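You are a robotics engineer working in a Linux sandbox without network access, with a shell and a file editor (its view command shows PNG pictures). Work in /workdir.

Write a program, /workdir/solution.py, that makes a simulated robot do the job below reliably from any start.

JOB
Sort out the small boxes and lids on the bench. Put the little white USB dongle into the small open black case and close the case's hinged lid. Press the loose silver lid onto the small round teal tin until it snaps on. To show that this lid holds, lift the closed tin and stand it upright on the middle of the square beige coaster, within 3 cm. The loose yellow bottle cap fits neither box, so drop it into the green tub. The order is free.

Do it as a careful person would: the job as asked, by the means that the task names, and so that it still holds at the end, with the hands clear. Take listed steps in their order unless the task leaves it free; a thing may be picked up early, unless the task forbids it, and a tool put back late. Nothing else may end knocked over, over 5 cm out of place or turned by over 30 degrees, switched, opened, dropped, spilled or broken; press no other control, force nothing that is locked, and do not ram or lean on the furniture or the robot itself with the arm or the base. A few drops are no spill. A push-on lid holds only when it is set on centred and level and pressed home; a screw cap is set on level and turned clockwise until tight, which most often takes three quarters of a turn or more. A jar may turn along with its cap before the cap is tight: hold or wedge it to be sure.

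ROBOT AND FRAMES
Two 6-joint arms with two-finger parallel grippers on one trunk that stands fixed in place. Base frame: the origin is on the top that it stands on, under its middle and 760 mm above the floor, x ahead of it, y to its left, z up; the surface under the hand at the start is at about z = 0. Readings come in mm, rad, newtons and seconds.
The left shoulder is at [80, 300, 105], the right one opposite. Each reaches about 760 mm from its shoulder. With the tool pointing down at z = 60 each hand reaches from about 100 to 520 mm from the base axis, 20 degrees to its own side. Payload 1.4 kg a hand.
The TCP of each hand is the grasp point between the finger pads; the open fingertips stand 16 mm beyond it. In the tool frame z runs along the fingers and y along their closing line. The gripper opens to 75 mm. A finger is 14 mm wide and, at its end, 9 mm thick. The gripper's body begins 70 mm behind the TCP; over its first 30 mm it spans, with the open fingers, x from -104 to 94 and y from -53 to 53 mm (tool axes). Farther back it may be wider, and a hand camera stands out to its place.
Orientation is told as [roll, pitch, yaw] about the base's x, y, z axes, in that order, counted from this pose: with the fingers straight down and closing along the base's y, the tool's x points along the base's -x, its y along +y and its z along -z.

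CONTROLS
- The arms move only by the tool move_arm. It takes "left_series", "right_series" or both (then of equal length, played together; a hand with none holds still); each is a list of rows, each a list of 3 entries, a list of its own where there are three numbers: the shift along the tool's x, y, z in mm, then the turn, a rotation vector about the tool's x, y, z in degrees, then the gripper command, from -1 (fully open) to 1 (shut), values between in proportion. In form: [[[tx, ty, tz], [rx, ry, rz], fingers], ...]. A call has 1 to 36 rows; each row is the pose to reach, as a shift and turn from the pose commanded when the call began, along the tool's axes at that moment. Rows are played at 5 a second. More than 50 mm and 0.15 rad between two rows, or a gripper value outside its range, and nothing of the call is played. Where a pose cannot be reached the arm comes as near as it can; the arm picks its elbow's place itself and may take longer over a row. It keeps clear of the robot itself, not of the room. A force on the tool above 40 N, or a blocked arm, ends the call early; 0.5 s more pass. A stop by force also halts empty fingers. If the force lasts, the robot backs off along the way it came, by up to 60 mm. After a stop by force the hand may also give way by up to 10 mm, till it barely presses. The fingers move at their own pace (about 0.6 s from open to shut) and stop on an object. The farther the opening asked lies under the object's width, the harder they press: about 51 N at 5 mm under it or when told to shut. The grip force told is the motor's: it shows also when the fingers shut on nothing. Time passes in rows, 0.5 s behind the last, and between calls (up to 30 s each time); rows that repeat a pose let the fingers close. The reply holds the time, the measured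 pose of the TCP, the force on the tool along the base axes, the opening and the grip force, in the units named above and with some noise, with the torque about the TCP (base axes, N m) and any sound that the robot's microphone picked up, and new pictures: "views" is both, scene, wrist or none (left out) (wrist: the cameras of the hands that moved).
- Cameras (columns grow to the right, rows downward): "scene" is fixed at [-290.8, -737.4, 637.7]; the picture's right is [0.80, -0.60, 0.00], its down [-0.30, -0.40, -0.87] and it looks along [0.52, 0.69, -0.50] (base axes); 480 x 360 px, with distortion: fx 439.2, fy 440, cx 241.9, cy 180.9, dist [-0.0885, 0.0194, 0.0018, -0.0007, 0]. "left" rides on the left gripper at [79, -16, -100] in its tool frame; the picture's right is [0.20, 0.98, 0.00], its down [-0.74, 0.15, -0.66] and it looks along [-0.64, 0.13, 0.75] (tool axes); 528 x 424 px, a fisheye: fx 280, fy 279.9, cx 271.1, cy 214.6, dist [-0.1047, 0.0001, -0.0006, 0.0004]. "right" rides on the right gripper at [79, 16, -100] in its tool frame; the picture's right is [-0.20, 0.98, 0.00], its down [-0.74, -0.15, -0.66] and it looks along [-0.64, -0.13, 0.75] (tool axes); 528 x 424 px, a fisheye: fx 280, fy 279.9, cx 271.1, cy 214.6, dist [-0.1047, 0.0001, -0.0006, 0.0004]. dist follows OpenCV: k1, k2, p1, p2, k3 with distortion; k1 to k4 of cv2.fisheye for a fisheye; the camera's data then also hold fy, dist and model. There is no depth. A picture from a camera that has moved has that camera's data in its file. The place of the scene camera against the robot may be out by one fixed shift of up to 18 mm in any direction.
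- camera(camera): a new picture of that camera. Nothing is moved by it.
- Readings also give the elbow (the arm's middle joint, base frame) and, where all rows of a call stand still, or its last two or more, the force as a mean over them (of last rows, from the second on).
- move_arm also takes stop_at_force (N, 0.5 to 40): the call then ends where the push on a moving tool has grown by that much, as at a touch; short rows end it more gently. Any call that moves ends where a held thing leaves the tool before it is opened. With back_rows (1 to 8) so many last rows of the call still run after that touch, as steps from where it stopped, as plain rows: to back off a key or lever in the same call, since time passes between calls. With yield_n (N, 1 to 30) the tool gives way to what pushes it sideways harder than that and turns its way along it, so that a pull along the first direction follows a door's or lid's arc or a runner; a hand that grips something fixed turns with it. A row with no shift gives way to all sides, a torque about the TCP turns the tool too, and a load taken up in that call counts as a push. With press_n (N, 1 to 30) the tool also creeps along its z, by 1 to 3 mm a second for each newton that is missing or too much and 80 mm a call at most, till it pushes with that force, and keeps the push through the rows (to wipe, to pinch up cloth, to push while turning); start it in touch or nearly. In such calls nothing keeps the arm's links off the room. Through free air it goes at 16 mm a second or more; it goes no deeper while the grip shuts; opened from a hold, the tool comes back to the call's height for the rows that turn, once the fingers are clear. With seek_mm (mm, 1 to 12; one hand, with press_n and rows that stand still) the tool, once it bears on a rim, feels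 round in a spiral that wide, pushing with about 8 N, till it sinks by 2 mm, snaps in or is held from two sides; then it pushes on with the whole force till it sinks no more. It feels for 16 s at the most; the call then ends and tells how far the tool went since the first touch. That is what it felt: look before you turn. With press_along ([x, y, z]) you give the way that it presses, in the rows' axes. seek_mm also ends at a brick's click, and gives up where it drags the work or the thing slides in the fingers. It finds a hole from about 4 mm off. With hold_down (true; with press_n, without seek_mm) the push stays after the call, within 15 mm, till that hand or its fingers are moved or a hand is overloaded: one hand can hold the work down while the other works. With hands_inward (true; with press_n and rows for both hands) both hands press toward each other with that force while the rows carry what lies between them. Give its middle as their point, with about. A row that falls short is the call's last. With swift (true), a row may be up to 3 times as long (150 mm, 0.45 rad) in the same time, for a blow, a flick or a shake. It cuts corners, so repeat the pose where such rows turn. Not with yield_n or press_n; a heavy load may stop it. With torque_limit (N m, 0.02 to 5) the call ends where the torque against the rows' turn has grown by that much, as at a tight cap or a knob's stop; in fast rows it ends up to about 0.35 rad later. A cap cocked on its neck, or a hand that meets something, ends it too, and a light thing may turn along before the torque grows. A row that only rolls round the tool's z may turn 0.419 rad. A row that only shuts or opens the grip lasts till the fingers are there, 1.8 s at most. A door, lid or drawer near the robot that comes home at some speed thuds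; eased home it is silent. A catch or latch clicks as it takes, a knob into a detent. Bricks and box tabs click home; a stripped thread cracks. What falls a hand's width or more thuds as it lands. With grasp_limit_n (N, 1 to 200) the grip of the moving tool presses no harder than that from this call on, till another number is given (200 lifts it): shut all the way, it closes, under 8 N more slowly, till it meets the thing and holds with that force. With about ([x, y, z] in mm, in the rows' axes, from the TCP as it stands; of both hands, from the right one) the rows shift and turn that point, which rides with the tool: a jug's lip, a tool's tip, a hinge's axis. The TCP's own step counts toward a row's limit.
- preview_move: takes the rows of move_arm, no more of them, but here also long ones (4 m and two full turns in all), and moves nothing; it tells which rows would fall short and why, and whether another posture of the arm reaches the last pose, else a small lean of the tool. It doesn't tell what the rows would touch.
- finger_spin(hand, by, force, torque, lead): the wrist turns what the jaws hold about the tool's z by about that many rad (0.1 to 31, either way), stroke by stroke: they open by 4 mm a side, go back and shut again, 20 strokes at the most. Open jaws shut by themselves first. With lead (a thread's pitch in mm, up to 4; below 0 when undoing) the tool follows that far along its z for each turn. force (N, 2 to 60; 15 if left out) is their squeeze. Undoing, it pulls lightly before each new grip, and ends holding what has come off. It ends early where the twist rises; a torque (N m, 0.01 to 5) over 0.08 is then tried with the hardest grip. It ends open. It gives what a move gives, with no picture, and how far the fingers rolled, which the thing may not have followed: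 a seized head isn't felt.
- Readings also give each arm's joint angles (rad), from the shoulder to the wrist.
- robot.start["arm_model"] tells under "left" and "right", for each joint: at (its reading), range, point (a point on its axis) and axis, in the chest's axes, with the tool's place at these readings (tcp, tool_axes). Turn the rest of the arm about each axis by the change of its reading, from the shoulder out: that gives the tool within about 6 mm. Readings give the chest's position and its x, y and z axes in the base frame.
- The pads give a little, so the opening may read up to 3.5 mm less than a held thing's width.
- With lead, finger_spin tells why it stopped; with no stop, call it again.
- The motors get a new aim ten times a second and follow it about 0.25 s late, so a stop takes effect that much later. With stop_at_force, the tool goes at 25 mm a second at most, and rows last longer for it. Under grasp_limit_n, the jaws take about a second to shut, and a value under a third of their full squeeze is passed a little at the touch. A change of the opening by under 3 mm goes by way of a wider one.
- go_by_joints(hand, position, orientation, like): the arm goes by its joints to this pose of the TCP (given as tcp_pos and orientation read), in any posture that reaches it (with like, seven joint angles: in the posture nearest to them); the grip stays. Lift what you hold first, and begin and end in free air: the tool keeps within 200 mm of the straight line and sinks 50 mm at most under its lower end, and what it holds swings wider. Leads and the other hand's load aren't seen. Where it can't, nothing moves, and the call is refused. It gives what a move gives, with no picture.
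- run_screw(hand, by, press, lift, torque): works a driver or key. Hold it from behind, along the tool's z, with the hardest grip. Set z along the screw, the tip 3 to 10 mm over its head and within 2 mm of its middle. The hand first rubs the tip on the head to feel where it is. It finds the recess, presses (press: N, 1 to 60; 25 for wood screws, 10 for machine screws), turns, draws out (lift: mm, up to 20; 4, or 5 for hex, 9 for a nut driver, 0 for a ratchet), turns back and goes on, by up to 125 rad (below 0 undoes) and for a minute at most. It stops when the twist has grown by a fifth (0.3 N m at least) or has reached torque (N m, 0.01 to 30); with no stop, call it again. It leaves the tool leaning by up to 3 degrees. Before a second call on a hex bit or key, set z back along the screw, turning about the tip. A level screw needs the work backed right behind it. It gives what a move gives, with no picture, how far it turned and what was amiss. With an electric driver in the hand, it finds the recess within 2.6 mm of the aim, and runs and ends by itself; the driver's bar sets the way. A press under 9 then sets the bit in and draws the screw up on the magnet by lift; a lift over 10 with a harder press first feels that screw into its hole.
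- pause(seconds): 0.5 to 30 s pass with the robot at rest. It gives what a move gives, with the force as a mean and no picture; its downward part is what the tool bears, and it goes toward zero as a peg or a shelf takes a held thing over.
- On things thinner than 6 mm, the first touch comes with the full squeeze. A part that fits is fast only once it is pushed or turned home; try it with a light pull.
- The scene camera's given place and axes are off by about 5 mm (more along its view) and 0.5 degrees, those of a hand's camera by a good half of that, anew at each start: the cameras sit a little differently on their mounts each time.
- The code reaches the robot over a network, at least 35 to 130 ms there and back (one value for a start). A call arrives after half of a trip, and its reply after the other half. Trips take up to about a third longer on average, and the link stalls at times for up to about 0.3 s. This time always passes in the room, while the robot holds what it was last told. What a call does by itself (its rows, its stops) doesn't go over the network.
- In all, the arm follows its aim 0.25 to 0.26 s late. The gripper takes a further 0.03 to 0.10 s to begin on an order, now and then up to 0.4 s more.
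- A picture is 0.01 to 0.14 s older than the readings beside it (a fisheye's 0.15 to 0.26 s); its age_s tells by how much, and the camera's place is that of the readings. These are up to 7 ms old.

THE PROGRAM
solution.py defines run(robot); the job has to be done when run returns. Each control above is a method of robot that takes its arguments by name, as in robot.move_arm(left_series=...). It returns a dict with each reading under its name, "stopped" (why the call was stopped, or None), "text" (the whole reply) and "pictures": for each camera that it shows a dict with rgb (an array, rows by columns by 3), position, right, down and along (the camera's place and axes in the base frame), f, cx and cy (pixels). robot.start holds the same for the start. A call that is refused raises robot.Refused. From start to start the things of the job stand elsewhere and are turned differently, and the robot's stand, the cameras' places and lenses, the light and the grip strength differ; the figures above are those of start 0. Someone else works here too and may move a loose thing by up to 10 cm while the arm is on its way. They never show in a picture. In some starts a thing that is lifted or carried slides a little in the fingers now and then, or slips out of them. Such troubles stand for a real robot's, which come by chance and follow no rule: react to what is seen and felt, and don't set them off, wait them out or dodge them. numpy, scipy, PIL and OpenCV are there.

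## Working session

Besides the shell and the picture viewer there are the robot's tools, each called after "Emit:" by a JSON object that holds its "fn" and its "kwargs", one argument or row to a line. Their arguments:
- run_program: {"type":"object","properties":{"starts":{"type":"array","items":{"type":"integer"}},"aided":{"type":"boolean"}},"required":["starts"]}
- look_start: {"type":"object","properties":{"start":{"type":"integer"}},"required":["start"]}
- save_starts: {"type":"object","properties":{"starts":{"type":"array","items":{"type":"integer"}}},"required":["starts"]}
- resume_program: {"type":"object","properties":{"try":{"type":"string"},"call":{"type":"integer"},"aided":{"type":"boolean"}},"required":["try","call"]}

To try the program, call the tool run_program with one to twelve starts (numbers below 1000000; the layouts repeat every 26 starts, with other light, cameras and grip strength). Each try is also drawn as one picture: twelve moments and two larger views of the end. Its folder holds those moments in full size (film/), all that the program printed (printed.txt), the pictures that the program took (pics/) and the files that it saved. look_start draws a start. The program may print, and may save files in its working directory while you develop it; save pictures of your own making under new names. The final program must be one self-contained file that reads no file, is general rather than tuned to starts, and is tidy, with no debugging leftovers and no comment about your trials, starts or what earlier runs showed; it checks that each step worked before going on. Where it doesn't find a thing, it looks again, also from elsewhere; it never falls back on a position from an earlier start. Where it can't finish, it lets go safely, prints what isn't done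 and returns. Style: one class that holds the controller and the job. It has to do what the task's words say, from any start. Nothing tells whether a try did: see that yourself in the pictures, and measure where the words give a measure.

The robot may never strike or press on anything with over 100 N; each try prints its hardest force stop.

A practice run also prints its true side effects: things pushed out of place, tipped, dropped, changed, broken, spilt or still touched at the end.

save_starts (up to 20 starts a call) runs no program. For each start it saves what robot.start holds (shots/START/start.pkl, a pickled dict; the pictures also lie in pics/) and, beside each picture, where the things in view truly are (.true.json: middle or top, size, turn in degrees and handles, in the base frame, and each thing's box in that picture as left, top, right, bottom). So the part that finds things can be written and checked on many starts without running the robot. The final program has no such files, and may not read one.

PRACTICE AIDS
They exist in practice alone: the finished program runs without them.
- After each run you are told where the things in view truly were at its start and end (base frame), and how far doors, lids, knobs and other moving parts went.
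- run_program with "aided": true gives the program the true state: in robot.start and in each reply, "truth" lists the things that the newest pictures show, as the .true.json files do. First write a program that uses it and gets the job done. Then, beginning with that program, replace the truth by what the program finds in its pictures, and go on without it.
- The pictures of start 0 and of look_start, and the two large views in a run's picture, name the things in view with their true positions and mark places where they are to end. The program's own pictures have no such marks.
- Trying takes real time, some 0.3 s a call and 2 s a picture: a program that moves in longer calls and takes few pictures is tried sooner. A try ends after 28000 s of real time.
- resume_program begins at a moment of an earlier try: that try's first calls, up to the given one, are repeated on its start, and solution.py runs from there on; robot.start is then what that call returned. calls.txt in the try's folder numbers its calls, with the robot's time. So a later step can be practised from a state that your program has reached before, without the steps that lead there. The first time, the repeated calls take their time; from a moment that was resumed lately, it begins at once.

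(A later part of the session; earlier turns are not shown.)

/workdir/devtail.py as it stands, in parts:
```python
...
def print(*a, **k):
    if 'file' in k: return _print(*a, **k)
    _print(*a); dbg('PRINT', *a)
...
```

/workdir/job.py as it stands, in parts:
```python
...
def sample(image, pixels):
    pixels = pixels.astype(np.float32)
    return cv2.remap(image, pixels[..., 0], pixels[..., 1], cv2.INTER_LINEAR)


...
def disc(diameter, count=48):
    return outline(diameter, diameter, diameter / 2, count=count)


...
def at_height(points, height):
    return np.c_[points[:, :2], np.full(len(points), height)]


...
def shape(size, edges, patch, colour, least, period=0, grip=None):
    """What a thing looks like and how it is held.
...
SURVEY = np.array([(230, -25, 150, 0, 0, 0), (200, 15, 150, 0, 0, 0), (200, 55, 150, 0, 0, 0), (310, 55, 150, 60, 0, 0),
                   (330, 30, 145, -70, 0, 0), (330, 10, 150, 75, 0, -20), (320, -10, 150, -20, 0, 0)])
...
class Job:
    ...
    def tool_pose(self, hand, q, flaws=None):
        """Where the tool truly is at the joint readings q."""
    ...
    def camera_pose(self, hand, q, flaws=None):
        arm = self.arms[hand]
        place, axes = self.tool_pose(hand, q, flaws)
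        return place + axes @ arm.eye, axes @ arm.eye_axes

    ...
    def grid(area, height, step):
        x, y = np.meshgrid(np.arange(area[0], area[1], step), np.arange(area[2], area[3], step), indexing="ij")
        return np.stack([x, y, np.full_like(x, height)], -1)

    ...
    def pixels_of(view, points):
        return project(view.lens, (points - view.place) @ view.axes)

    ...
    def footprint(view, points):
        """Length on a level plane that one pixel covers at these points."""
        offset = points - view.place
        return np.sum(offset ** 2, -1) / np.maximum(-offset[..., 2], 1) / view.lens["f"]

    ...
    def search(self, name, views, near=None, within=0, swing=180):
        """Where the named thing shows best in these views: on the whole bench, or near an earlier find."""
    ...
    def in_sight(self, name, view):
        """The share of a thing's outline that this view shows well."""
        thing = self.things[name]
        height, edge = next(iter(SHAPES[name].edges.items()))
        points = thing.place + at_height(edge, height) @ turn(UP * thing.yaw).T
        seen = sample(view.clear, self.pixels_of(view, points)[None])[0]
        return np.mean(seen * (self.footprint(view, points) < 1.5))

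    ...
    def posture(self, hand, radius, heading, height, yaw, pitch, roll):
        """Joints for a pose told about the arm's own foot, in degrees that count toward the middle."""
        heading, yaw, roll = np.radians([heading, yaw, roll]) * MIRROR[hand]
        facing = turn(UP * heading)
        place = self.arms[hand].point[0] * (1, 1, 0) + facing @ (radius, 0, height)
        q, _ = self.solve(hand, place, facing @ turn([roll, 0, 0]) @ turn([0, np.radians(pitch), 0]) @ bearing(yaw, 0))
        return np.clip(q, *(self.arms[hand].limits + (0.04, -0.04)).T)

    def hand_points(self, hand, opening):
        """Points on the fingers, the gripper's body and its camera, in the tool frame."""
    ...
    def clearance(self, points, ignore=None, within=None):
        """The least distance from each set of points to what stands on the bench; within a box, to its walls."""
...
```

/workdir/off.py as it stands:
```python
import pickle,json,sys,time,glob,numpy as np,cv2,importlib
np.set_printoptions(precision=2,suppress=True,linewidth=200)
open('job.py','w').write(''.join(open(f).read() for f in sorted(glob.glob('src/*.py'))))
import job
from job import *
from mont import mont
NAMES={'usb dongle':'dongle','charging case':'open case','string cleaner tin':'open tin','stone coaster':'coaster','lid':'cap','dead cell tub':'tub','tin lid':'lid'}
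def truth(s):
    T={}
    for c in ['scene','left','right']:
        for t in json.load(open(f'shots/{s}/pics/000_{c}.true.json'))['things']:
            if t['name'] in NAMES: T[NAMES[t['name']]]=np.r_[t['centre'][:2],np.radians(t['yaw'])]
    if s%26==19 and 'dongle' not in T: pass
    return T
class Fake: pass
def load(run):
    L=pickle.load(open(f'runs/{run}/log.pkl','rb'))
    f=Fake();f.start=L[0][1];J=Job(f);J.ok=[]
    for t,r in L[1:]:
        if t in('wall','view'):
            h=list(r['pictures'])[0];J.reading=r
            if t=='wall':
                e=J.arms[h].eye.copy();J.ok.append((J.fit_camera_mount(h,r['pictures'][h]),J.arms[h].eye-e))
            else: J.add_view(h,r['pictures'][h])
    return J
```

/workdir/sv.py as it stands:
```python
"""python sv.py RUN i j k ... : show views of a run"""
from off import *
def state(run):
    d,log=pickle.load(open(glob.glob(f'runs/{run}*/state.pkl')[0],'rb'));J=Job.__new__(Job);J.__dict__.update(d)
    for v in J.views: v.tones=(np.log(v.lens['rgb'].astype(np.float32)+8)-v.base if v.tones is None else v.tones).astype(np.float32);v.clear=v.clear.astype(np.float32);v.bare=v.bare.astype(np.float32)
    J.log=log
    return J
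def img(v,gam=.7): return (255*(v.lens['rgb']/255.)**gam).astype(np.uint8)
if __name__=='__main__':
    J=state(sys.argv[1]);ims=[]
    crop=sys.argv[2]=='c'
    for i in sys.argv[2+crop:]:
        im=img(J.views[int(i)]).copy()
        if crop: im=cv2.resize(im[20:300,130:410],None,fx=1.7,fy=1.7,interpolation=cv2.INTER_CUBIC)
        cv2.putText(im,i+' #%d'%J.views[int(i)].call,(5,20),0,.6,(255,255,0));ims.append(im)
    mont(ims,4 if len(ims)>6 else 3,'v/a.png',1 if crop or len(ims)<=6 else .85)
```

```bash
cd /workdir && grep -n "approach\|search dongle\|pick_up\|settle\|PRINT\|search open case" runs/030_start98/debug.txt | cut -c1-230 | head -60
```

```text
41:      * search open case 14v () -> [287.8 177.    0. ] yaw -46 score 0.77 34.8s
47:      * search dongle 14v () -> [287.8 106.9   0. ] yaw -4 score 0.83 10.8s
49: 37 t123 r set_fingers<approach n6  tcp [ 382.6 -303.5  121.3] z [0.  0.2] F [-0.5  0.2  0.6] gap 50.0  
50: 38 t124 r look<approach n2 {'views': 'wrist'} tcp [ 382.6 -303.5  121.3] z [0.  0.2] F [-0.1 -0.5  0.8] gap 50.0  
54:      * approach tub: right yaw 105 tilt 0 merit 2.75 room 27.2 end [ 395.5 -353.1  105. ] 39.2s
57: 40 t133 r set_fingers<approach n6  tcp [ 250.9 -314.6   69.5] z [-0.1 -0. ] F [-1.4 -0.7  1.1] gap 47.0  
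58: 41 t134 r look<approach n2 {'views': 'wrist'} tcp [ 250.9 -314.6   69.5] z [-0.1 -0. ] F [0.1 0.  1.6] gap 47.0  
61:      * approach cap: right yaw 60 tilt 0 merit 2.83 room 26.7 end [ 250.2 -314.2    7.5] 31.6s
62: 42 t141 r move<pick_up n6  tcp [ 250.7 -313.    38.3] z [-0.3  0.1] F [ 0.4 -1.3  1.4] gap 47.0  
63: 43 t143 r move<settle n6  tcp [ 251.9 -312.3   16.5] z [-0.   0.2] F [-0.3 -0.2  0.8] gap 47.0  
64: 44 t144 r move<settle n4  tcp [ 251.1 -312.2   16.3] z [-0.1 -0.1] F [ 0.9 -0.9  0.4] gap 47.0  
65: 45 t146 r move<settle n4  tcp [ 250.7 -311.6   16.3] z [-0.2 -0.2] F [ 1.  -1.5 -1.5] gap 47.0  
66: 46 t147 r move<settle n4  tcp [ 251.9 -312.    17.3] z [ 0.1 -0.1] F [ 0.8 -0.3 -0.8] gap 47.0  
67: 47 t149 r set_fingers<pick_up n6  tcp [ 251.5 -312.1   17.3] z [-0.  -0.1] F [-0.3 -0.7 -0.4] gap 30.4  
68: 48 t151 r move<pick_up n7  tcp [ 251.3 -312.5   45.5] z [ 0.  -0.1] F [ 1.4 -0.3 -1.3] gap 30.4  
69:      * pick_up cap foot [ 2.4  0.  17.3] tilt 0.0 gap 30.4 49.6s
71: 50 t156 r look<approach n2 {'views': 'wrist'} tcp [ 382.4 -306.3  122.4] z [0.6 0.1] F [-2.2 -0.7 -1.5] gap 30.4  
74:      * approach tub: right yaw 105 tilt 0 merit 2.75 room 27.3 end [ 395.4 -353.9  105. ] 16.8s
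76: 52 t168 r move<settle n6  tcp [ 394.  -358.2   97.8] z [-0.1  0.1] F [0.7 0.1 1.9] gap 30.4  
82: 57 t180 r set_fingers<approach n6  tcp [ 370.9 -397.1  120.3] z [ 0.3 -0.1] F [ 2.8 -1.2  0.3] gap 49.8  
83: 58 t181 r look<approach n2 {'views': 'wrist'} tcp [ 370.9 -397.1  120.3] z [ 0.3 -0.1] F [ 3.  -1.   1.8] gap 49.8  
87:      * approach tub: right yaw -120 tilt 0 merit 2.71 room 35.0 end [ 395.6 -353.8  105. ] 14.8s
91: 61 t192 l set_fingers<approach n6  tcp [334.1 189.6 121.5] z [0.1 0.3] F [-1.1  0.2  0.8] gap 50.0  
92: 62 t193 l look<approach n2 {'views': 'wrist'} tcp [334.1 189.6 121.5] z [0.1 0.3] F [-1.7 -0.3 -0.3] gap 50.0  
94:      * search dongle 1v (8, 12) -> [287.7 106.8   0. ] yaw -4 score 0.89 0.1s
95:      * search open case 1v (8, 12) -> [287.3 176.5   0. ] yaw -47 score 0.81 0.5s
96:      * approach open case: left yaw 13 tilt 0 merit 2.65 room 17.0 end [287.3 176.5 105. ] 19.1s
99: 64 t204 l set_fingers<approach n6  tcp [286.6 106.3  70.2] z [11.7 -0.9] F [ 1.  -1.1  0.7] gap 29.1  
100: 65 t205 l look<approach n2 {'views': 'wrist'} tcp [286.6 106.3  70.2] z [11.7 -0.9] F [ 0.5 -1.4  0.7] gap 29.1  
102:      * search open case 1v (8, 12) -> [287.3 177.2   0. ] yaw -46 score 0.64 0.6s
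103:      * search dongle 1v (8, 12) -> [287.2 106.7   0. ] yaw -4 score 0.87 0.1s
104:      * approach dongle: left yaw -4 tilt -12 merit 0.89 room 3.7 end [287.2 106.7   8. ] 50.5s
105: 66 t214 l move<pick_up n7  tcp [286.2 104.4  34.4] z [11.8 -1. ] F [0.2 0.5 0.9] gap 29.1  
106: 67 t216 l move<settle n6  tcp [287.5 106.4  18.3] z [11.8 -0.8] F [-0.5  0.9  2.6] gap 29.1  
107: 68 t218 l set_fingers<pick_up n6  tcp [287.5 107.2  18.3] z [11.7 -0.8] F [-1.   0.3  1.6] gap 0.0  
108: 69 t220 l set_fingers<pick_up n6  tcp [288.4 106.9  18.1] z [11.9 -0.8] F [-1.9  1.1  0.1] gap 29.1  
109:PRINT Setback: the fingers missed the dongle
146:      * search open case 14v () -> [289.3 182.2   0. ] yaw -47 score 0.75 26.5s
152:      * search dongle 14v () -> [359.8  87.4   0. ] yaw -4 score 0.74 15.3s
154:104 t339 r set_fingers<approach n6  tcp [ 350.5 -233.6   70.9] z [-0.  -0.1] F [ 0.5 -0.6 -0.4] gap 62.9  
155:105 t340 r look<approach n2 {'views': 'wrist'} tcp [ 350.5 -233.6   70.9] z [-0.  -0.1] F [-0.6 -0.8  0.3] gap 62.9  
158:      * approach lid: right yaw 90 tilt 0 merit 2.59 room 17.5 end [ 352.5 -236.3    7.5] 62.5s
159:106 t346 r move<pick_up n6  tcp [ 351.5 -233.7   38.2] z [-0.2 -0.1] F [0.  0.  0.7] gap 62.9  
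160:107 t348 r move<settle n6  tcp [ 353.8 -233.6   18.3] z [ 0. -0.] F [-0.6 -0.3  1.1] gap 62.9  
161:108 t349 r move<settle n4  tcp [ 353.5 -233.7   17.4] z [ 0. -0.] F [0.1 0.  0.9] gap 62.9  
162:109 t351 r set_fingers<pick_up n6  tcp [ 353.5 -233.7   17.4] z [ 0. -0.] F [-0.2 -0.4  0.9] gap 47.3  
163:110 t354 r move<pick_up n7  tcp [ 352.8 -234.5   44. ] z [-0.1 -0. ] F [ 0.   0.6 -0.5] gap 47.3  
164:      * pick_up lid foot [ 2.6  0.  17.4] tilt 0.0 gap 47.3 77.7s
166:112 t358 r look<approach n2 {'views': 'wrist'} tcp [ 246.9 -131.8  119.9] z [0.  0.1] F [ 0.8 -0.2 -2.4] gap 47.3  
170:      * approach open tin: right yaw 45 tilt 0 merit 2.85 room 36.8 end [ 212.8 -166.1  105. ] 13.8s
177:116 t372 r move<settle n4  tcp [ 201.7 -177.7   96.9] z [12.5 12.3] F [-0.2 -0.3  1.1] gap 47.3  
178:117 t373 r move<settle n4  tcp [ 202.1 -177.4   96.6] z [12.3 12.2] F [-0.8 -2.2 -1.8] gap 47.3  
193:131 t401 r look<approach n2 {'views': 'wrist'} tcp [ 220.3 -156.7  121.7] z [0.1 0.3] F [ 0.5  0.2 -1.6] gap 63.3  
196:      * approach closed tin: right yaw 45 tilt 0 merit 2.85 room 70.6 end [ 218.7 -159.1   66. ] 16.6s
197:132 t407 r move<pick_up n5  tcp [ 219.8 -157.4  109.3] z [0.1 0.3] F [0.  0.8 2. ] gap 63.3  
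198:133 t409 r move<settle n8  tcp [ 219.6 -157.4   76.4] z [0.1 0.2] F [-0.3  0.3  1.3] gap 63.3  
199:134 t411 r set_fingers<pick_up n6  tcp [ 219.5 -157.2   76.1] z [-0.2  0. ] F [-2.2 -1.2  0.2] gap 47.1  
200:135 t413 r move<pick_up n7  tcp [ 221.5 -156.5  103.1] z [0.1 0.3] F [-1.1 -1.1 -1.9] gap 47.1  
201:      * pick_up closed tin foot [ 1.8 -0.  76.1] tilt 0.0 gap 47.1 27.3s
207:138 t424 r look<approach n2 {'views': 'wrist'} tcp [349.2  -3.5 119.3] z [0.3 0.5] F [-1.9 -2.8 -2.1] gap 47.1  
```

```bash
cd /workdir && python sv.py 030_start86 0 1 2 3 4 5 7 8 9 10 11 12 && grep -n "search open tin" runs/030_start86/debug.txt
```

```text
43:      * search open tin 14v () -> [ 91.2 462.4   0. ] yaw 0 score 0.32 8.9s
181:      * search open tin 14v () -> [138.5  14.6   0. ] yaw 0 score 0.76 4.3s
201:      * search open tin 1v (8, 12) -> [138.   13.7   0. ] yaw 0 score 0.91 0.0s
```

View /workdir/v/a.png

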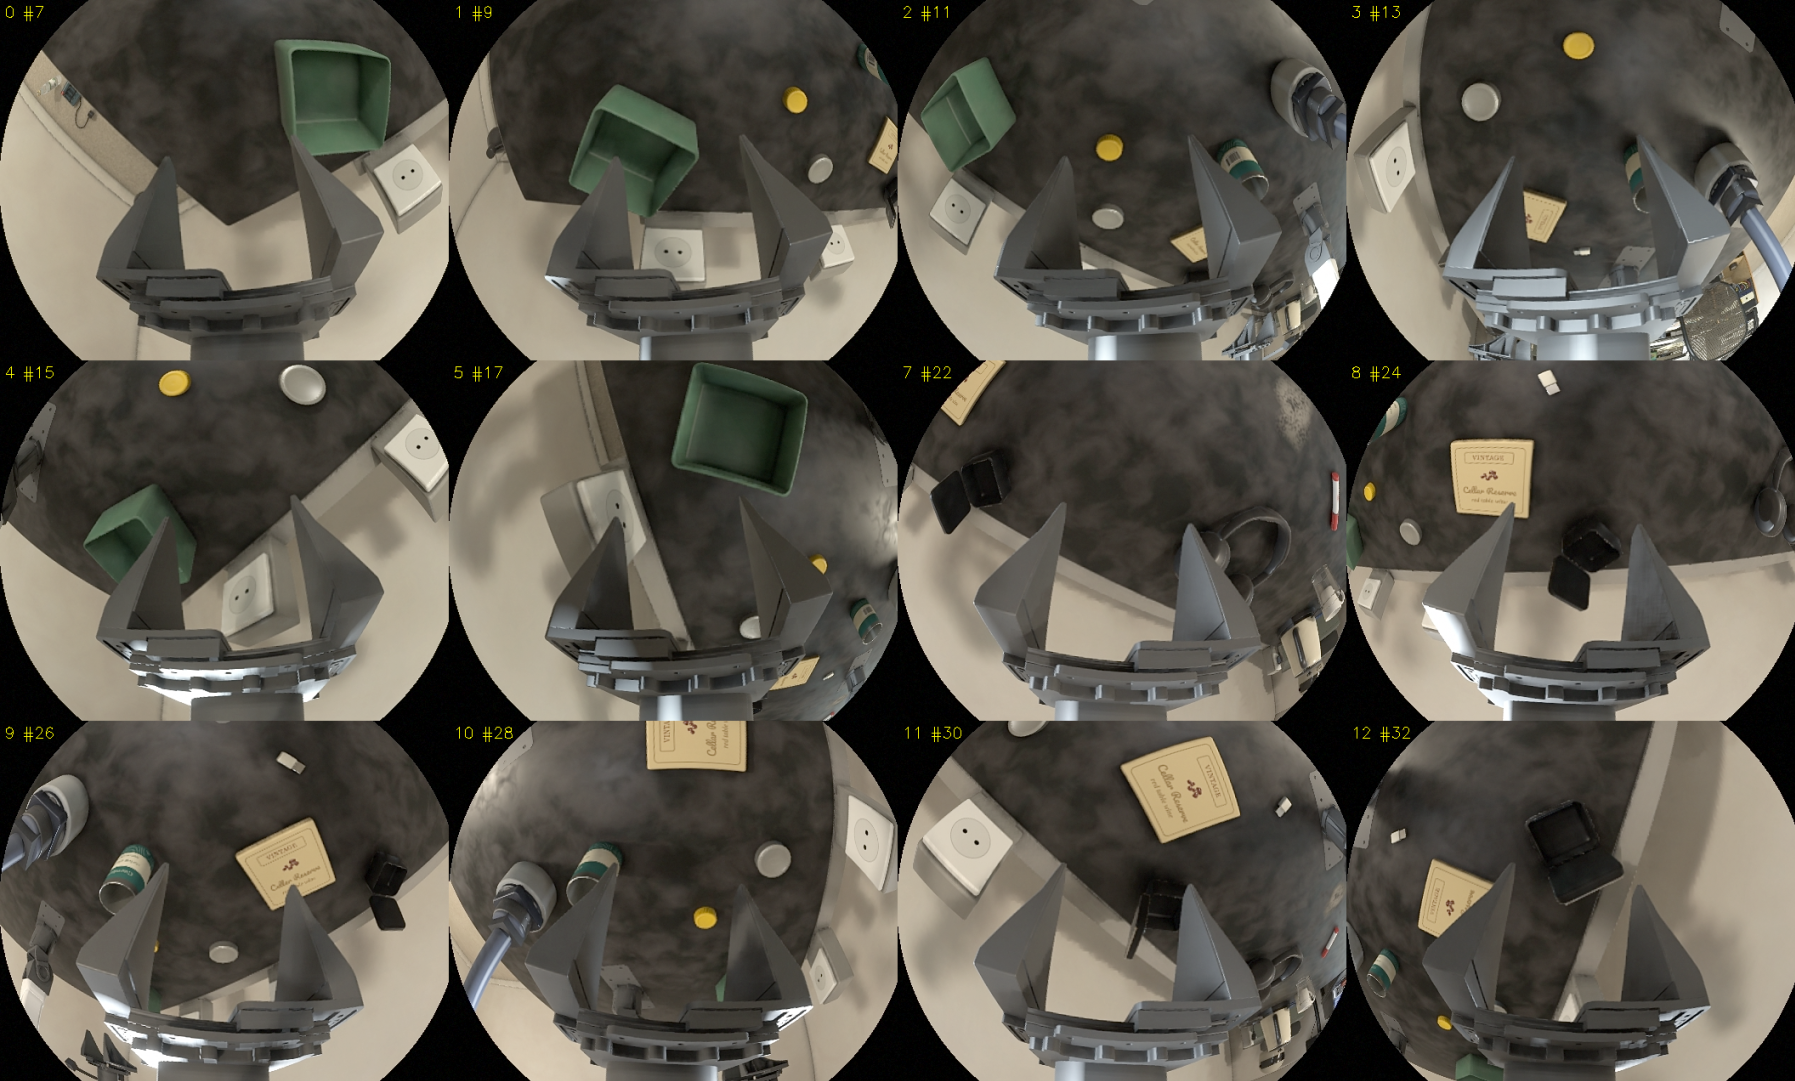

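```bash
cd /workdir && cat > t20.py <<'E'
from sv import *
J=state('030_start86')
V=J.views[:14]
J.things={}
near=Record(place=np.array([139.,14,0]),yaw=0)
print(J.search('open tin',V,near,8))
for i,v in enumerate(V):
    J.things={'open tin':near}
    s=J.in_sight('open tin',v);f=J.search('open tin',[v],near,10)
    pts=near.place+at_height(disc(45),78);seen=sample(v.clear,J.pixels_of(v,pts)[None])[0]
    print(i,round(s,2),seen.mean().round(2),J.footprint(v,pts).mean().round(2),f.place,round(f.score,2),v.place)
E
python t20.py; python sv.py 030_start98 c 18 19 20 2>&1; grep -n "look view" runs/030_start98/debug.txt | head -8; sed -n 100,112p runs/030_start98/debug.txt | cut -c1-200
```

```text
namespace(place=array([135.6,  12.9,   0. ]), yaw=np.float64(0.0), score=0.5036075115203857)
0 0.0 0.0 3.34 [125.  -0.   0.] 0.0 [ 196.58 -346.61  254.76]
1 0.0 0.0 2.07 [125.  -0.   0.] 0.0 [ 167.74 -250.89  255.04]
2 0.08 0.1 1.52 [131.3   6.8   0. ] 0.05 [ 108.31 -191.9   252.96]
3 0.27 0.27 1.31 [140.3  18.5   0. ] 0.08 [ 248.22 -131.19  253.91]
4 0.0 0.0 1.26 [125.  -0.   0.] 0.0 [291.83 -71.75 245.43]
5 0.0 0.0 3.1 [125.  -0.   0.] 0.0 [ 345.68 -282.05  271.96]
6 0.0 0.0 3.26 [125.  -0.   0.] 0.0 [ 310.55 -303.06  255.04]
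7 0.0 0.0 2.97 [125.  -0.   0.] 0.0 [199.73 344.41 249.81]
8 0.0 0.0 1.79 [125.  -0.   0.] 0.0 [166.93 248.63 249.3 ]
9 0.31 0.31 1.28 [134.2  17.4   0. ] 0.3 [104.78 188.69 246.1 ]
10 0.11 0.11 1.12 [131.8  23.9   0. ] 0.06 [246.93 124.88 251.58]
11 0.0 0.0 1.15 [125.  -0.   0.] 0.0 [290.11  62.47 242.16]
12 0.0 0.0 2.78 [132.5  26.3   0. ] 0.04 [345.94 278.03 270.99]
13 0.0 0.0 2.89 [125.  -0.   0.] 0.0 [311.26 295.   248.58]
51:      * look view 14 matches 95 play [-0.03, -0.06, 0.0, 0.07, -0.08, 0.05] 5.0s
59:      * look view 15 matches 127 play [0.03, 0.03, -0.05, 0.02, -0.15, -0.01] 5.9s
72:      * look view 16 matches 130 play [0.07, -0.04, -0.01, -0.04, -0.12, 0.01] 7.2s
84:      * look view 17 matches 69 play [-0.08, -0.06, -0.01, 0.21, 0.07, 0.01] 5.2s
93:      * look view 18 matches 106 play [-0.07, 0.0, -0.01, -0.05, 0.03, -0.01] 5.8s
101:      * look view 19 matches 54 play [-0.05, 0.05, 0.05, -0.01, 0.05, -0.04] 5.9s
156:      * look view 14 matches 134 play [0.0, -0.04, -0.03, 0.03, -0.05, -0.03] 5.5s
168:      * look view 15 matches 261 play [0.01, 0.1, -0.02, -0.07, 0.1, 0.05] 7.8s
 65 t205 l look<approach n2 {'views': 'wrist'} tcp [286.6 106.3  70.2] z [11.7 -0.9] F [ 0.5 -1.4  0.7] gap 29.1  
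      * look view 19 matches 54 play [-0.05, 0.05, 0.05, -0.01, 0.05, -0.04] 5.9s
      * search open case 1v (8, 12) -> [287.3 177.2   0. ] yaw -46 score 0.64 0.6s
      * search dongle 1v (8, 12) -> [287.2 106.7   0. ] yaw -4 score 0.87 0.1s
      * approach dongle: left yaw -4 tilt -12 merit 0.89 room 3.7 end [287.2 106.7   8. ] 50.5s
 66 t214 l move<pick_up n7  tcp [286.2 104.4  34.4] z [11.8 -1. ] F [0.2 0.5 0.9] gap 29.1  
 67 t216 l move<settle n6  tcp [287.5 106.4  18.3] z [11.8 -0.8] F [-0.5  0.9  2.6] gap 29.1  
 68 t218 l set_fingers<pick_up n6  tcp [287.5 107.2  18.3] z [11.7 -0.8] F [-1.   0.3  1.6] gap 0.0  
 69 t220 l set_fingers<pick_up n6  tcp [288.4 106.9  18.1] z [11.9 -0.8] F [-1.9  1.1  0.1] gap 29.1  
PRINT Setback: the fingers missed the dongle
 70 t222 r set_fingers<recover n6  tcp [ 266.4 -376.3  160.5] z [0.2 0.1] F [-0.3  0.3  0.8] gap 75.1  
 71 t226 l travel<park n13  tcp [269.8 377.8 159.7] z [0.6 0.5] F [ 0.7  0.6 -1.1] gap 29.1  
 72 t228 l set_fingers<recover n6  tcp [269.6 376.8 160. ] z [0.6 0.2] F [ 2.2 -0.4  0.8] gap 74.8  
```

```bash
cd /workdir && cat > t21.py <<'E'
from sv import *
J=state('030_start86')
V=J.views[:14]
ims=[]
for h in (7,78):
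    pts=J.grid((0,480,-660,660),h,3)
    n=sum((sample(v.clear,J.pixels_of(v,pts))>0.5)*(J.footprint(v,pts)<1.6) for v in V)
    im=cv2.applyColorMap((np.clip(n,0,5)*50).astype(np.uint8),cv2.COLORMAP_JET)[...,::-1].copy()
    im[n==0]=0
    for s in range(26):
        for k,t in truth(s).items():
            if (k=='open tin')==(h==78): cv2.circle(im,(int((t[1]+660)/3),int(t[0]/3)),2,(255,255,255),-1)
    ims.append(cv2.resize(im[::-1,::-1],None,fx=3,fy=3,interpolation=cv2.INTER_NEAREST))
a=np.vstack(ims)
m=[]
for i in (9,10,2):
    v=V[i];im=img(v).copy();im[v.clear<.5]=im[v.clear<.5]*(.6,.6,1)+(0,0,0);m.append(im)
m=np.hstack(m);m=cv2.resize(m,(a.shape[1],int(m.shape[0]*a.shape[1]/m.shape[1])))
cv2.imwrite('v/a.png',np.vstack([a,m])[...,::-1])
E
python t21.py
```

```text
(no output)
```

View /workdir/v/a.png

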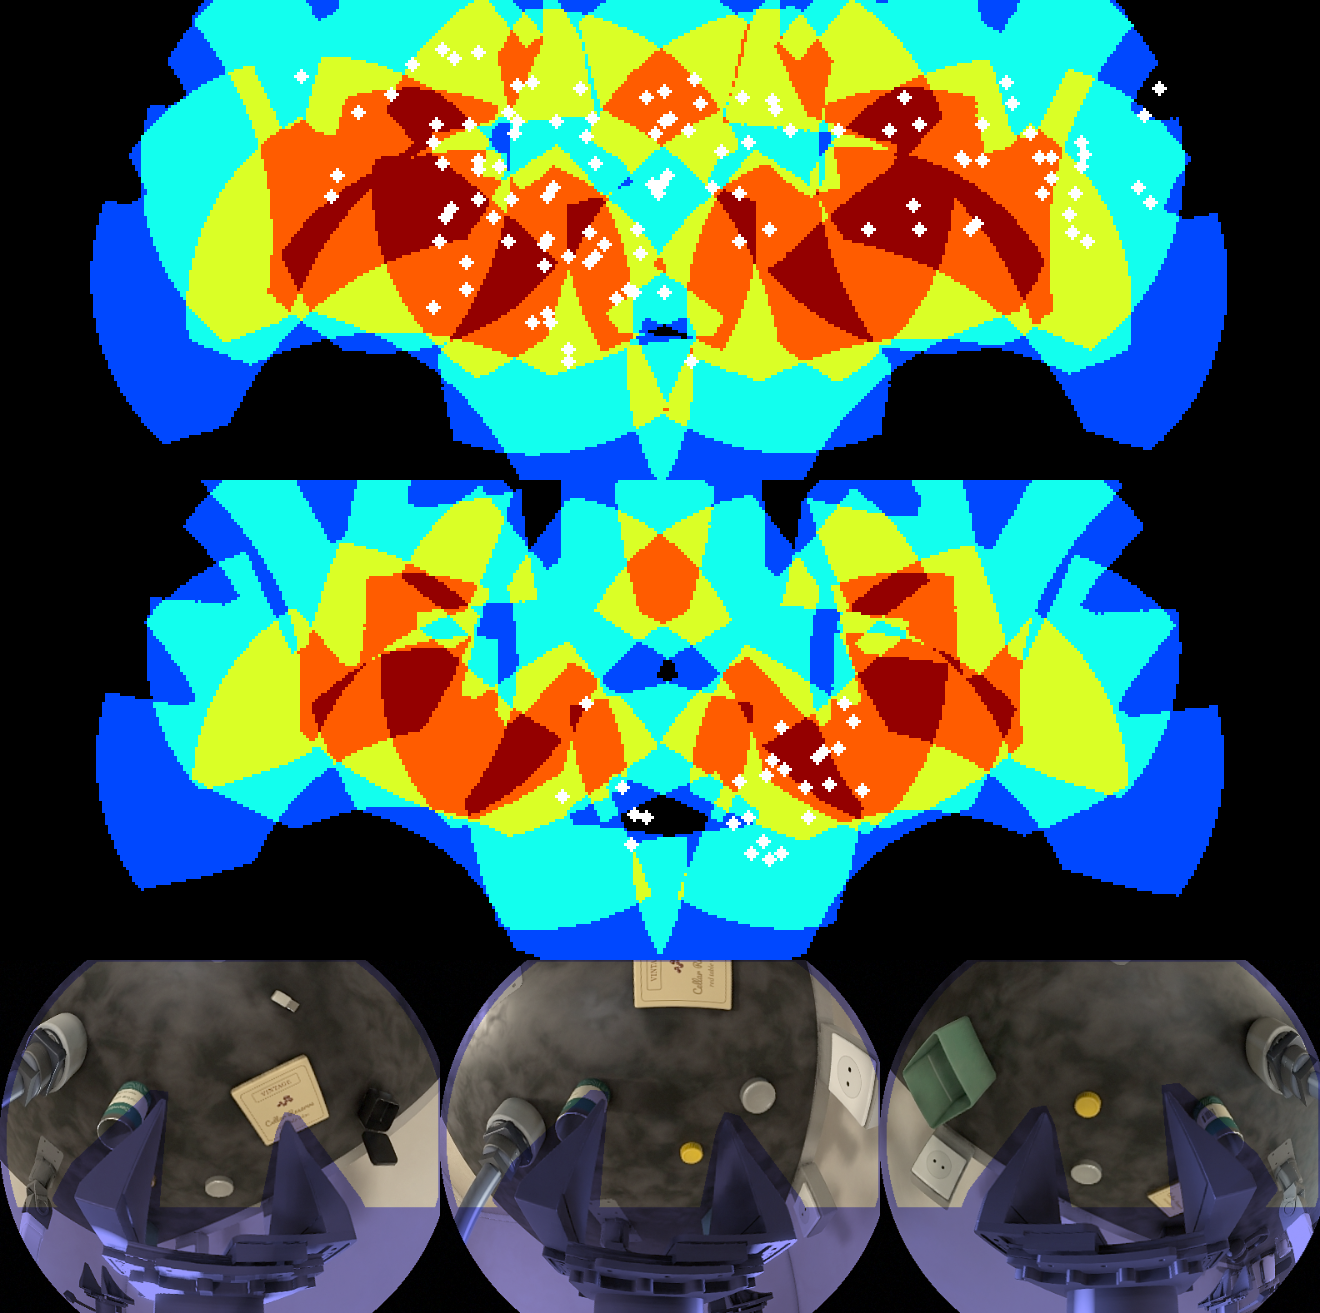

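```bash
cd /workdir && cat > t22.py <<'E'
from sv import *
J=state('030_start86');J.reading=pickle.load(open('shots/4/start.pkl','rb'))
V=J.views[:14]
G={h:J.grid((90,440,-540,450),h,6) for h in (7,30,78)}
ok={h:(J.clearance(np.dstack([g[...,:2],g[...,2:]*0])[...,None,:] if 0 else (g*(1,1,0))[...,None,:])>25) for h,g in G.items()} if not J.things.clear() else None
def cover(pose):
    out={h:0 for h in G};mg=9
    for hand,v0 in (('right',V[0]),('left',V[7])):
        q=J.posture(hand,*pose);p,a=J.camera_pose(hand,q);v=Record(place=p,axes=a,lens=v0.lens)
        tp,ta=J.tool_pose(hand,q)
        mg=min(mg,np.minimum(q-J.arms[hand].limits[:,0],J.arms[hand].limits[:,1]-q).min())
        pts=tp+J.hand_points(hand,75)@ta.T;room=J.clearance(pts)
        for h,g in G.items(): out[h]=out[h]+(sample(v0.clear,J.pixels_of(v,g))>.5)*(J.footprint(v,g)<1.6)
    return out,mg,room
base=[cover(p)[0] for p in SURVEY]
def cost(cs):
    c=[]
    for h in G:
        n=sum(x[h] for x in cs);c+=[np.sum((n==0)&ok[h]),np.sum((n==1)&ok[h])]
    return c
print(cost(base))
res=[]
for r in (170,200,230,260,290):
  for hd in (30,40,50,60,70,80):
    for yaw in (-90,-60,-40,-20,0,20,40,60,90):
        c,mg,room=cover((r,hd,150,yaw,0,0))
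        if mg>0.08 and room>30:
            k=cost(base+[c]);res.append((4*sum(k[::2])+sum(k[1::2]),r,hd,yaw,k,round(mg,2),round(room)))
for x in sorted(res)[:14]: print(x)
E
python t22.py
```

```text
[np.int64(373), np.int64(614), np.int64(409), np.int64(767), np.int64(623), np.int64(1378)]
(np.int64(5495), 200, 40, -40, [np.int64(201), np.int64(638), np.int64(212), np.int64(722), np.int64(330), np.int64(1163)], np.float64(0.1), 50)
(np.int64(5801), 200, 50, -40, [np.int64(217), np.int64(657), np.int64(230), np.int64(750), np.int64(340), np.int64(1246)], np.float64(0.1), 50)
(np.int64(6013), 200, 30, -40, [np.int64(197), np.int64(687), np.int64(227), np.int64(788), np.int64(383), np.int64(1310)], np.float64(0.1), 50)
(np.int64(6036), 200, 30, 90, [np.int64(186), np.int64(670), np.int64(236), np.int64(756), np.int64(416), np.int64(1258)], np.float64(0.08), 88)
(np.int64(6086), 200, 30, -20, [np.int64(201), np.int64(637), np.int64(257), np.int64(678), np.int64(450), np.int64(1139)], np.float64(0.11), 50)
(np.int64(6134), 200, 40, 90, [np.int64(203), np.int64(659), np.int64(255), np.int64(746), np.int64(419), np.int64(1221)], np.float64(0.08), 88)
(np.int64(6141), 200, 60, -40, [np.int64(241), np.int64(654), np.int64(251), np.int64(770), np.int64(360), np.int64(1309)], np.float64(0.1), 50)
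(np.int64(6159), 200, 40, -20, [np.int64(226), np.int64(617), np.int64(279), np.int64(661), np.int64(433), np.int64(1129)], np.float64(0.11), 50)
(np.int64(6176), 230, 40, -40, [np.int64(250), np.int64(619), np.int64(272), np.int64(691), np.int64(406), np.int64(1154)], np.float64(0.11), 80)
(np.int64(6218), 230, 50, -40, [np.int64(262), np.int64(610), np.int64(275), np.int64(717), np.int64(381), np.int64(1219)], np.float64(0.11), 80)
(np.int64(6294), 200, 30, -60, [np.int64(246), np.int64(627), np.int64(268), np.int64(733), np.int64(411), np.int64(1234)], np.float64(0.1), 74)
(np.int64(6297), 200, 50, -60, [np.int64(269), np.int64(619), np.int64(282), np.int64(729), np.int64(385), np.int64(1205)], np.float64(0.1), 75)
(np.int64(6306), 200, 50, -20, [np.int64(243), np.int64(621), np.int64(287), np.int64(682), np.int64(427), np.int64(1175)], np.float64(0.11), 50)
(np.int64(6311), 230, 30, 90, [np.int64(227), np.int64(639), np.int64(276), np.int64(728), np.int64(422), np.int64(1244)], np.float64(0.1), 118)
```

```bash
cd /workdir && sed -i 's/^def cover/for h,g in G.items(): ok[h]\&=(np.hypot(g[...,0]-80,np.abs(g[...,1])-300)>125)\&(np.hypot(g[...,0]-80,np.abs(g[...,1])-300)<400)\ndef cover/; s/c+=\[np.sum((n==0)&ok\[h\]),np.sum((n==1)&ok\[h\])\]/c+=[int(np.sum((n==0)\&ok[h])),int(np.sum((n==1)\&ok[h]))]/' t22.py && python t22.py
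```

```text
[134, 484, 158, 585, 274, 1071]
(3633, 290, 40, 40, [124, 449, 137, 516, 197, 836], np.float64(0.09), 111)
(3647, 260, 50, 0, [124, 443, 137, 503, 212, 809], np.float64(0.1), 116)
(3655, 260, 70, 20, [124, 443, 137, 503, 212, 817], np.float64(0.1), 62)
(3681, 260, 60, 40, [124, 443, 137, 503, 215, 831], np.float64(0.11), 86)
(3681, 290, 70, 20, [124, 443, 137, 503, 212, 843], np.float64(0.08), 71)
(3682, 260, 40, -20, [124, 443, 137, 503, 213, 840], np.float64(0.1), 109)
(3686, 230, 60, 40, [124, 443, 137, 503, 212, 848], np.float64(0.11), 78)
(3701, 260, 40, 20, [124, 443, 137, 506, 212, 860], np.float64(0.1), 109)
(3711, 230, 50, -60, [124, 448, 137, 507, 215, 852], np.float64(0.11), 102)
(3714, 200, 40, -40, [124, 443, 137, 503, 216, 860], np.float64(0.1), 50)
(3720, 260, 50, 20, [124, 443, 137, 503, 219, 854], np.float64(0.1), 109)
(3726, 230, 70, 20, [124, 450, 137, 511, 212, 873], np.float64(0.11), 54)
(3726, 260, 60, -20, [124, 458, 137, 521, 212, 855], np.float64(0.1), 109)
(3728, 230, 40, -20, [124, 443, 137, 509, 212, 884], np.float64(0.11), 80)
```

```bash
cd /workdir && ls runs | wc -l; ls runs | tr '\n' ' '; echo; grep -l "left the tool" runs/*/debug.txt runs/*/printed.txt runs/*/calls.txt 2>/dev/null | tr '\n' ' '; echo; grep -H "Setback\|Not done" runs/*/printed.txt | cut -c1-150
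```

```text
78
002_start1 004_start0 005_start0 005_start20 005_start7 005_start9 006_start4 007_start27 007_start28 007_start29 007_start31 007_start32 007_start34 007_start37 007_start39 007_start42 007_start43 007_start47 007_start51 009_start16 010_start4 011_start4 012_start4 013_start4 014_start52 014_start53 014_start54 014_start55 015_start53 016_start56 016_start57 016_start58 016_start59 016_start60 016_start61 016_start62 016_start63 017_start56 018_start60 019_start60 020_start60 021_start60 022_start60 023_start60 024_start60 025_start60 026_start60 027_start62 028_start64 028_start65 028_start66 028_start67 028_start68 028_start69 028_start70 028_start71 029_start72 029_start73 029_start74 029_start75 029_start76 029_start77 029_start78 029_start79 029_start80 029_start81 029_start82 029_start83 030_start101 030_start102 030_start103 030_start84 030_start85 030_start86 030_start87 030_start88 030_start89 030_start98 
runs/010_start4/debug.txt runs/016_start59/debug.txt runs/029_start73/debug.txt runs/029_start83/debug.txt runs/030_start89/debug.txt 
runs/016_start58/printed.txt:Setback: the lid does not go onto the tin
runs/016_start59/printed.txt:Setback: the open case does not stay put
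runs/016_start59/printed.txt:Setback: the open case does not stay put
runs/016_start59/printed.txt:Setback: the open case does not stay put
runs/016_start59/printed.txt:Setback: the dongle slipped out of the fingers
runs/016_start59/printed.txt:Setback: the open case does not stay put
runs/016_start59/printed.txt:Setback: the open case does not stay put
runs/016_start59/printed.txt:Setback: the open case does not stay put
runs/016_start60/printed.txt:Setback: the open tin was not found
runs/016_start60/printed.txt:Setback: the lid does not go onto the tin
runs/016_start60/printed.txt:Setback: the lid does not go onto the tin
runs/016_start60/printed.txt:Setback: the lid does not go onto the tin
runs/016_start60/printed.txt:Setback: the lid does not go onto the tin
runs/016_start60/printed.txt:Setback: the lid does not go onto the tin
runs/016_start60/printed.txt:Setback: the lid does not go onto the tin
runs/016_start60/printed.txt:Setback: the lid does not go onto the tin
runs/016_start60/printed.txt:Setback: the lid does not go onto the tin
runs/016_start60/printed.txt:Not done: the tin does not stand closed on the coaster.
runs/016_start61/printed.txt:Setback: the lid does not go onto the tin
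runs/016_start61/printed.txt:Setback: the lid does not go onto the tin
runs/016_start61/printed.txt:Setback: the lid does not go onto the tin
runs/016_start61/printed.txt:Setback: the lid does not go onto the tin
runs/016_start61/printed.txt:Setback: the lid does not go onto the tin
runs/016_start61/printed.txt:Setback: the lid does not go onto the tin
runs/016_start61/printed.txt:Setback: the lid does not go onto the tin
runs/016_start61/printed.txt:Setback: the lid does not go onto the tin
runs/016_start61/printed.txt:Setback: the lid does not go onto the tin
runs/016_start61/printed.txt:Not done: the tin does not stand closed on the coaster.
runs/016_start63/printed.txt:Setback: the open tin is not where it was
runs/016_start63/printed.txt:Setback: the open tin was not found
runs/016_start63/printed.txt:Setback: the open tin was not found
runs/016_start63/printed.txt:Setback: the open tin was not found
runs/016_start63/printed.txt:Setback: the open tin was not found
runs/016_start63/printed.txt:Setback: the open tin was not found
runs/016_start63/printed.txt:Setback: the open tin was not found
runs/028_start67/printed.txt:Setback: no hand gets at the open case
runs/028_start68/printed.txt:Setback: no hand gets at the coaster
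runs/029_start73/printed.txt:Setback: the cap slipped out of the fingers
runs/029_start77/printed.txt:Setback: no hand gets at the open case
runs/029_start77/printed.txt:Setback: no hand gets at the open case
runs/029_start77/printed.txt:Setback: no hand gets at the open case
runs/029_start77/printed.txt:Setback: no hand gets at the open case
runs/029_start77/printed.txt:Setback: no hand gets at the open case
runs/029_start77/printed.txt:Setback: no hand gets at the open case
runs/029_start77/printed.txt:Setback: no hand gets at the open case
runs/029_start77/printed.txt:Not done: the dongle is not shut in the case.
runs/029_start79/printed.txt:Setback: the fingers missed the dongle
runs/029_start83/printed.txt:Setback: the dongle is not where it was
runs/029_start83/printed.txt:Setback: the dongle slipped out of the fingers
runs/030_start86/printed.txt:Setback: the open tin was not found
runs/030_start89/printed.txt:Setback: the cap slipped out of the fingers
runs/030_start89/printed.txt:Setback: the dongle does not stay put
runs/030_start98/printed.txt:Setback: the fingers missed the dongle
```

```bash
cd /workdir && grep -B1 -A1 "left the tool" runs/010_start4/debug.txt | cut -c1-200; for r in runs/028_* runs/029_* runs/030_*; do echo -n "$(basename $r): "; tac $r/debug.txt | awk '/look view/{exit} /search/{print}' | sed 's/ *\* search //; s/-> \[.*\]//; s/[0-9.]*s$//' | tr '\n' ';'; echo; done
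```

```text
      * choose left yaw 90 tilt -12 merit 2.15 room 9.3 0.2s
 63 t166 l travel<approach<put_into n19  tcp [231.   79.8 125.8] z [7.4 9.3] F [-0.4  0.9 -0.6] gap 0.1 stopped in row 9 (left hand): the held thing left the tool; the commanded pose is now the measur
PRINT stow_dongle the dongle slipped out of the fingers
028_start64: closed tin 1v (130,)  yaw 0 score 0.74 ;closed tin 1v (8, 12)  yaw 0 score 0.74 ;
028_start65: closed tin 1v (8, 12)  yaw 0 score 0.88 ;
028_start66: closed tin 1v (8, 12)  yaw 0 score 0.85 ;
028_start67: shut case 1v (25, 30)  yaw -174 score 0.93 ;open case 1v (25, 30)  yaw -173 score 0.40 ;
028_start68: closed tin 1v (8, 12)  yaw 0 score 0.81 ;coaster 1v (8, 12)  yaw 0 score 0.86 ;
028_start69: closed tin 1v (8, 12)  yaw 0 score 0.79 ;coaster 1v (8, 12)  yaw 29 score 0.91 ;
028_start70: closed tin 1v (8, 12)  yaw 0 score 0.81 ;coaster 1v (8, 12)  yaw 23 score 0.87 ;
028_start71: closed tin 1v (8, 12)  yaw 0 score 0.87 ;
029_start72: closed tin 1v (8, 12)  yaw 0 score 0.90 ;
029_start73: tub 1v (8, 12)  yaw -4 score 0.77 ;
029_start74: closed tin 1v (8, 12)  yaw 0 score 0.85 ;
029_start75: closed tin 1v (8, 12)  yaw 0 score 0.90 ;
029_start76: closed tin 1v (8, 12)  yaw 0 score 0.85 ;
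029_start77: open case 1v (130,)  yaw -251 score 0.48 ;open case 1v (8, 12)  yaw -72 score 0.32 ;
029_start78: closed tin 1v (8, 12)  yaw 0 score 0.87 ;
029_start79: shut case 1v (25, 30)  yaw 25 score 0.66 ;open case 1v (25, 30)  yaw 25 score 0.38 ;
029_start80: closed tin 1v (130,)  yaw 0 score 0.76 ;closed tin 1v (8, 12)  yaw 0 score 0.76 ;
029_start81: closed tin 1v (130,)  yaw 0 score 0.74 ;closed tin 1v (8, 12)  yaw 0 score 0.75 ;
029_start82: closed tin 1v (8, 12)  yaw 0 score 0.81 ;coaster 1v (8, 12)  yaw 28 score 0.93 ;
029_start83: shut case 1v (25, 30)  yaw 58 score 0.70 ;open case 1v (25, 30)  yaw 58 score 0.47 ;
030_start101: closed tin 1v (8, 12)  yaw 0 score 0.86 ;
030_start102: closed tin 1v (8, 12)  yaw 0 score 0.86 ;coaster 1v (8, 12)  yaw 22 score 0.92 ;
030_start103: closed tin 1v (130,)  yaw 0 score 0.76 ;closed tin 1v (8, 12)  yaw 0 score 0.76 ;coaster 1v (8, 12)  yaw 26 score 0.98 ;
030_start84: closed tin 1v (130,)  yaw 0 score 0.75 ;closed tin 1v (8, 12)  yaw 0 score 0.75 ;coaster 1v (8, 12)  yaw -12 score 0.99 ;
030_start85: closed tin 1v (8, 12)  yaw 0 score 0.84 ;coaster 1v (8, 12)  yaw -46 score 0.89 ;
030_start86: closed tin 1v (8, 12)  yaw 0 score 0.84 ;coaster 1v (8, 12)  yaw -11 score 0.92 ;
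030_start87: closed tin 1v (8, 12)  yaw 0 score 0.82 ;coaster 1v (8, 12)  yaw 0 score 0.87 ;
030_start88: closed tin 1v (8, 12)  yaw 0 score 0.83 ;coaster 1v (8, 12)  yaw -9 score 0.92 ;
030_start89: shut case 1v (25, 30)  yaw -170 score 0.76 ;open case 1v (25, 30)  yaw -171 score 0.58 ;
030_start98: shut case 1v (25, 30)  yaw -47 score 0.69 ;open case 1v (25, 30)  yaw -48 score 0.54 ;
```

```bash
cd /workdir && cat > t23.py <<'E'
from sv import *
for r in ['028_start64','028_start65','028_start66','028_start71','029_start72','029_start74','029_start75','029_start76','029_start78','029_start80','029_start81','030_start101']:
    J=state(r);v=J.views[-1];c=J.things['coaster'];f=J.search('coaster',[v],c,8,12)
    print(r,'in sight %.2f score %.2f'%(J.in_sight('coaster',v),f.score),f.place-c.place,'tin in sight %.2f'%J.in_sight('closed tin',v),J.things['closed tin'].place-f.place)
E
python t23.py
```

```text
028_start64 in sight 0.88 score 0.87 [-0.1  1.4  0. ] tin in sight 1.00 [-0.4 -1.1 11. ]
028_start65 in sight 0.62 score 0.18 [-5.5  3.1  0. ] tin in sight 1.00 [ 4.6 -3.2 11. ]
028_start66 in sight 0.88 score 0.80 [-0.1 -2.8  0. ] tin in sight 1.00 [-3.8  0.5 11. ]
028_start71 in sight 0.86 score 0.81 [1.4 0.6 0. ] tin in sight 1.00 [-3.  -0.3 11. ]
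029_start72 in sight 0.58 score 0.28 [-0.1  3.   0. ] tin in sight 1.00 [-0.8 -2.  11. ]
029_start74 in sight 0.88 score 0.82 [ 0.3 -0.9  0. ] tin in sight 1.00 [-0.4 -2.6 11. ]
029_start75 in sight 0.79 score 0.58 [-0.2  0.3  0. ] tin in sight 1.00 [ 0.9 -0.  11. ]
029_start76 in sight 0.86 score 0.80 [ 1.  -1.3  0. ] tin in sight 1.00 [-1.1 -1.4 11. ]
029_start78 in sight 0.69 score 0.53 [0.7 0.2 0. ] tin in sight 1.00 [-0.8  0.1 11. ]
029_start80 in sight 0.90 score 0.84 [ 1.4 -0.1  0. ] tin in sight 1.00 [-1.2  0.8 11. ]
029_start81 in sight 0.90 score 0.90 [0.3 1.  0. ] tin in sight 1.00 [ 0.3 -0.7 11. ]
030_start101 in sight 0.76 score 0.58 [-0.3  0.6  0. ] tin in sight 1.00 [ 0.9 -1.1 11. ]
```

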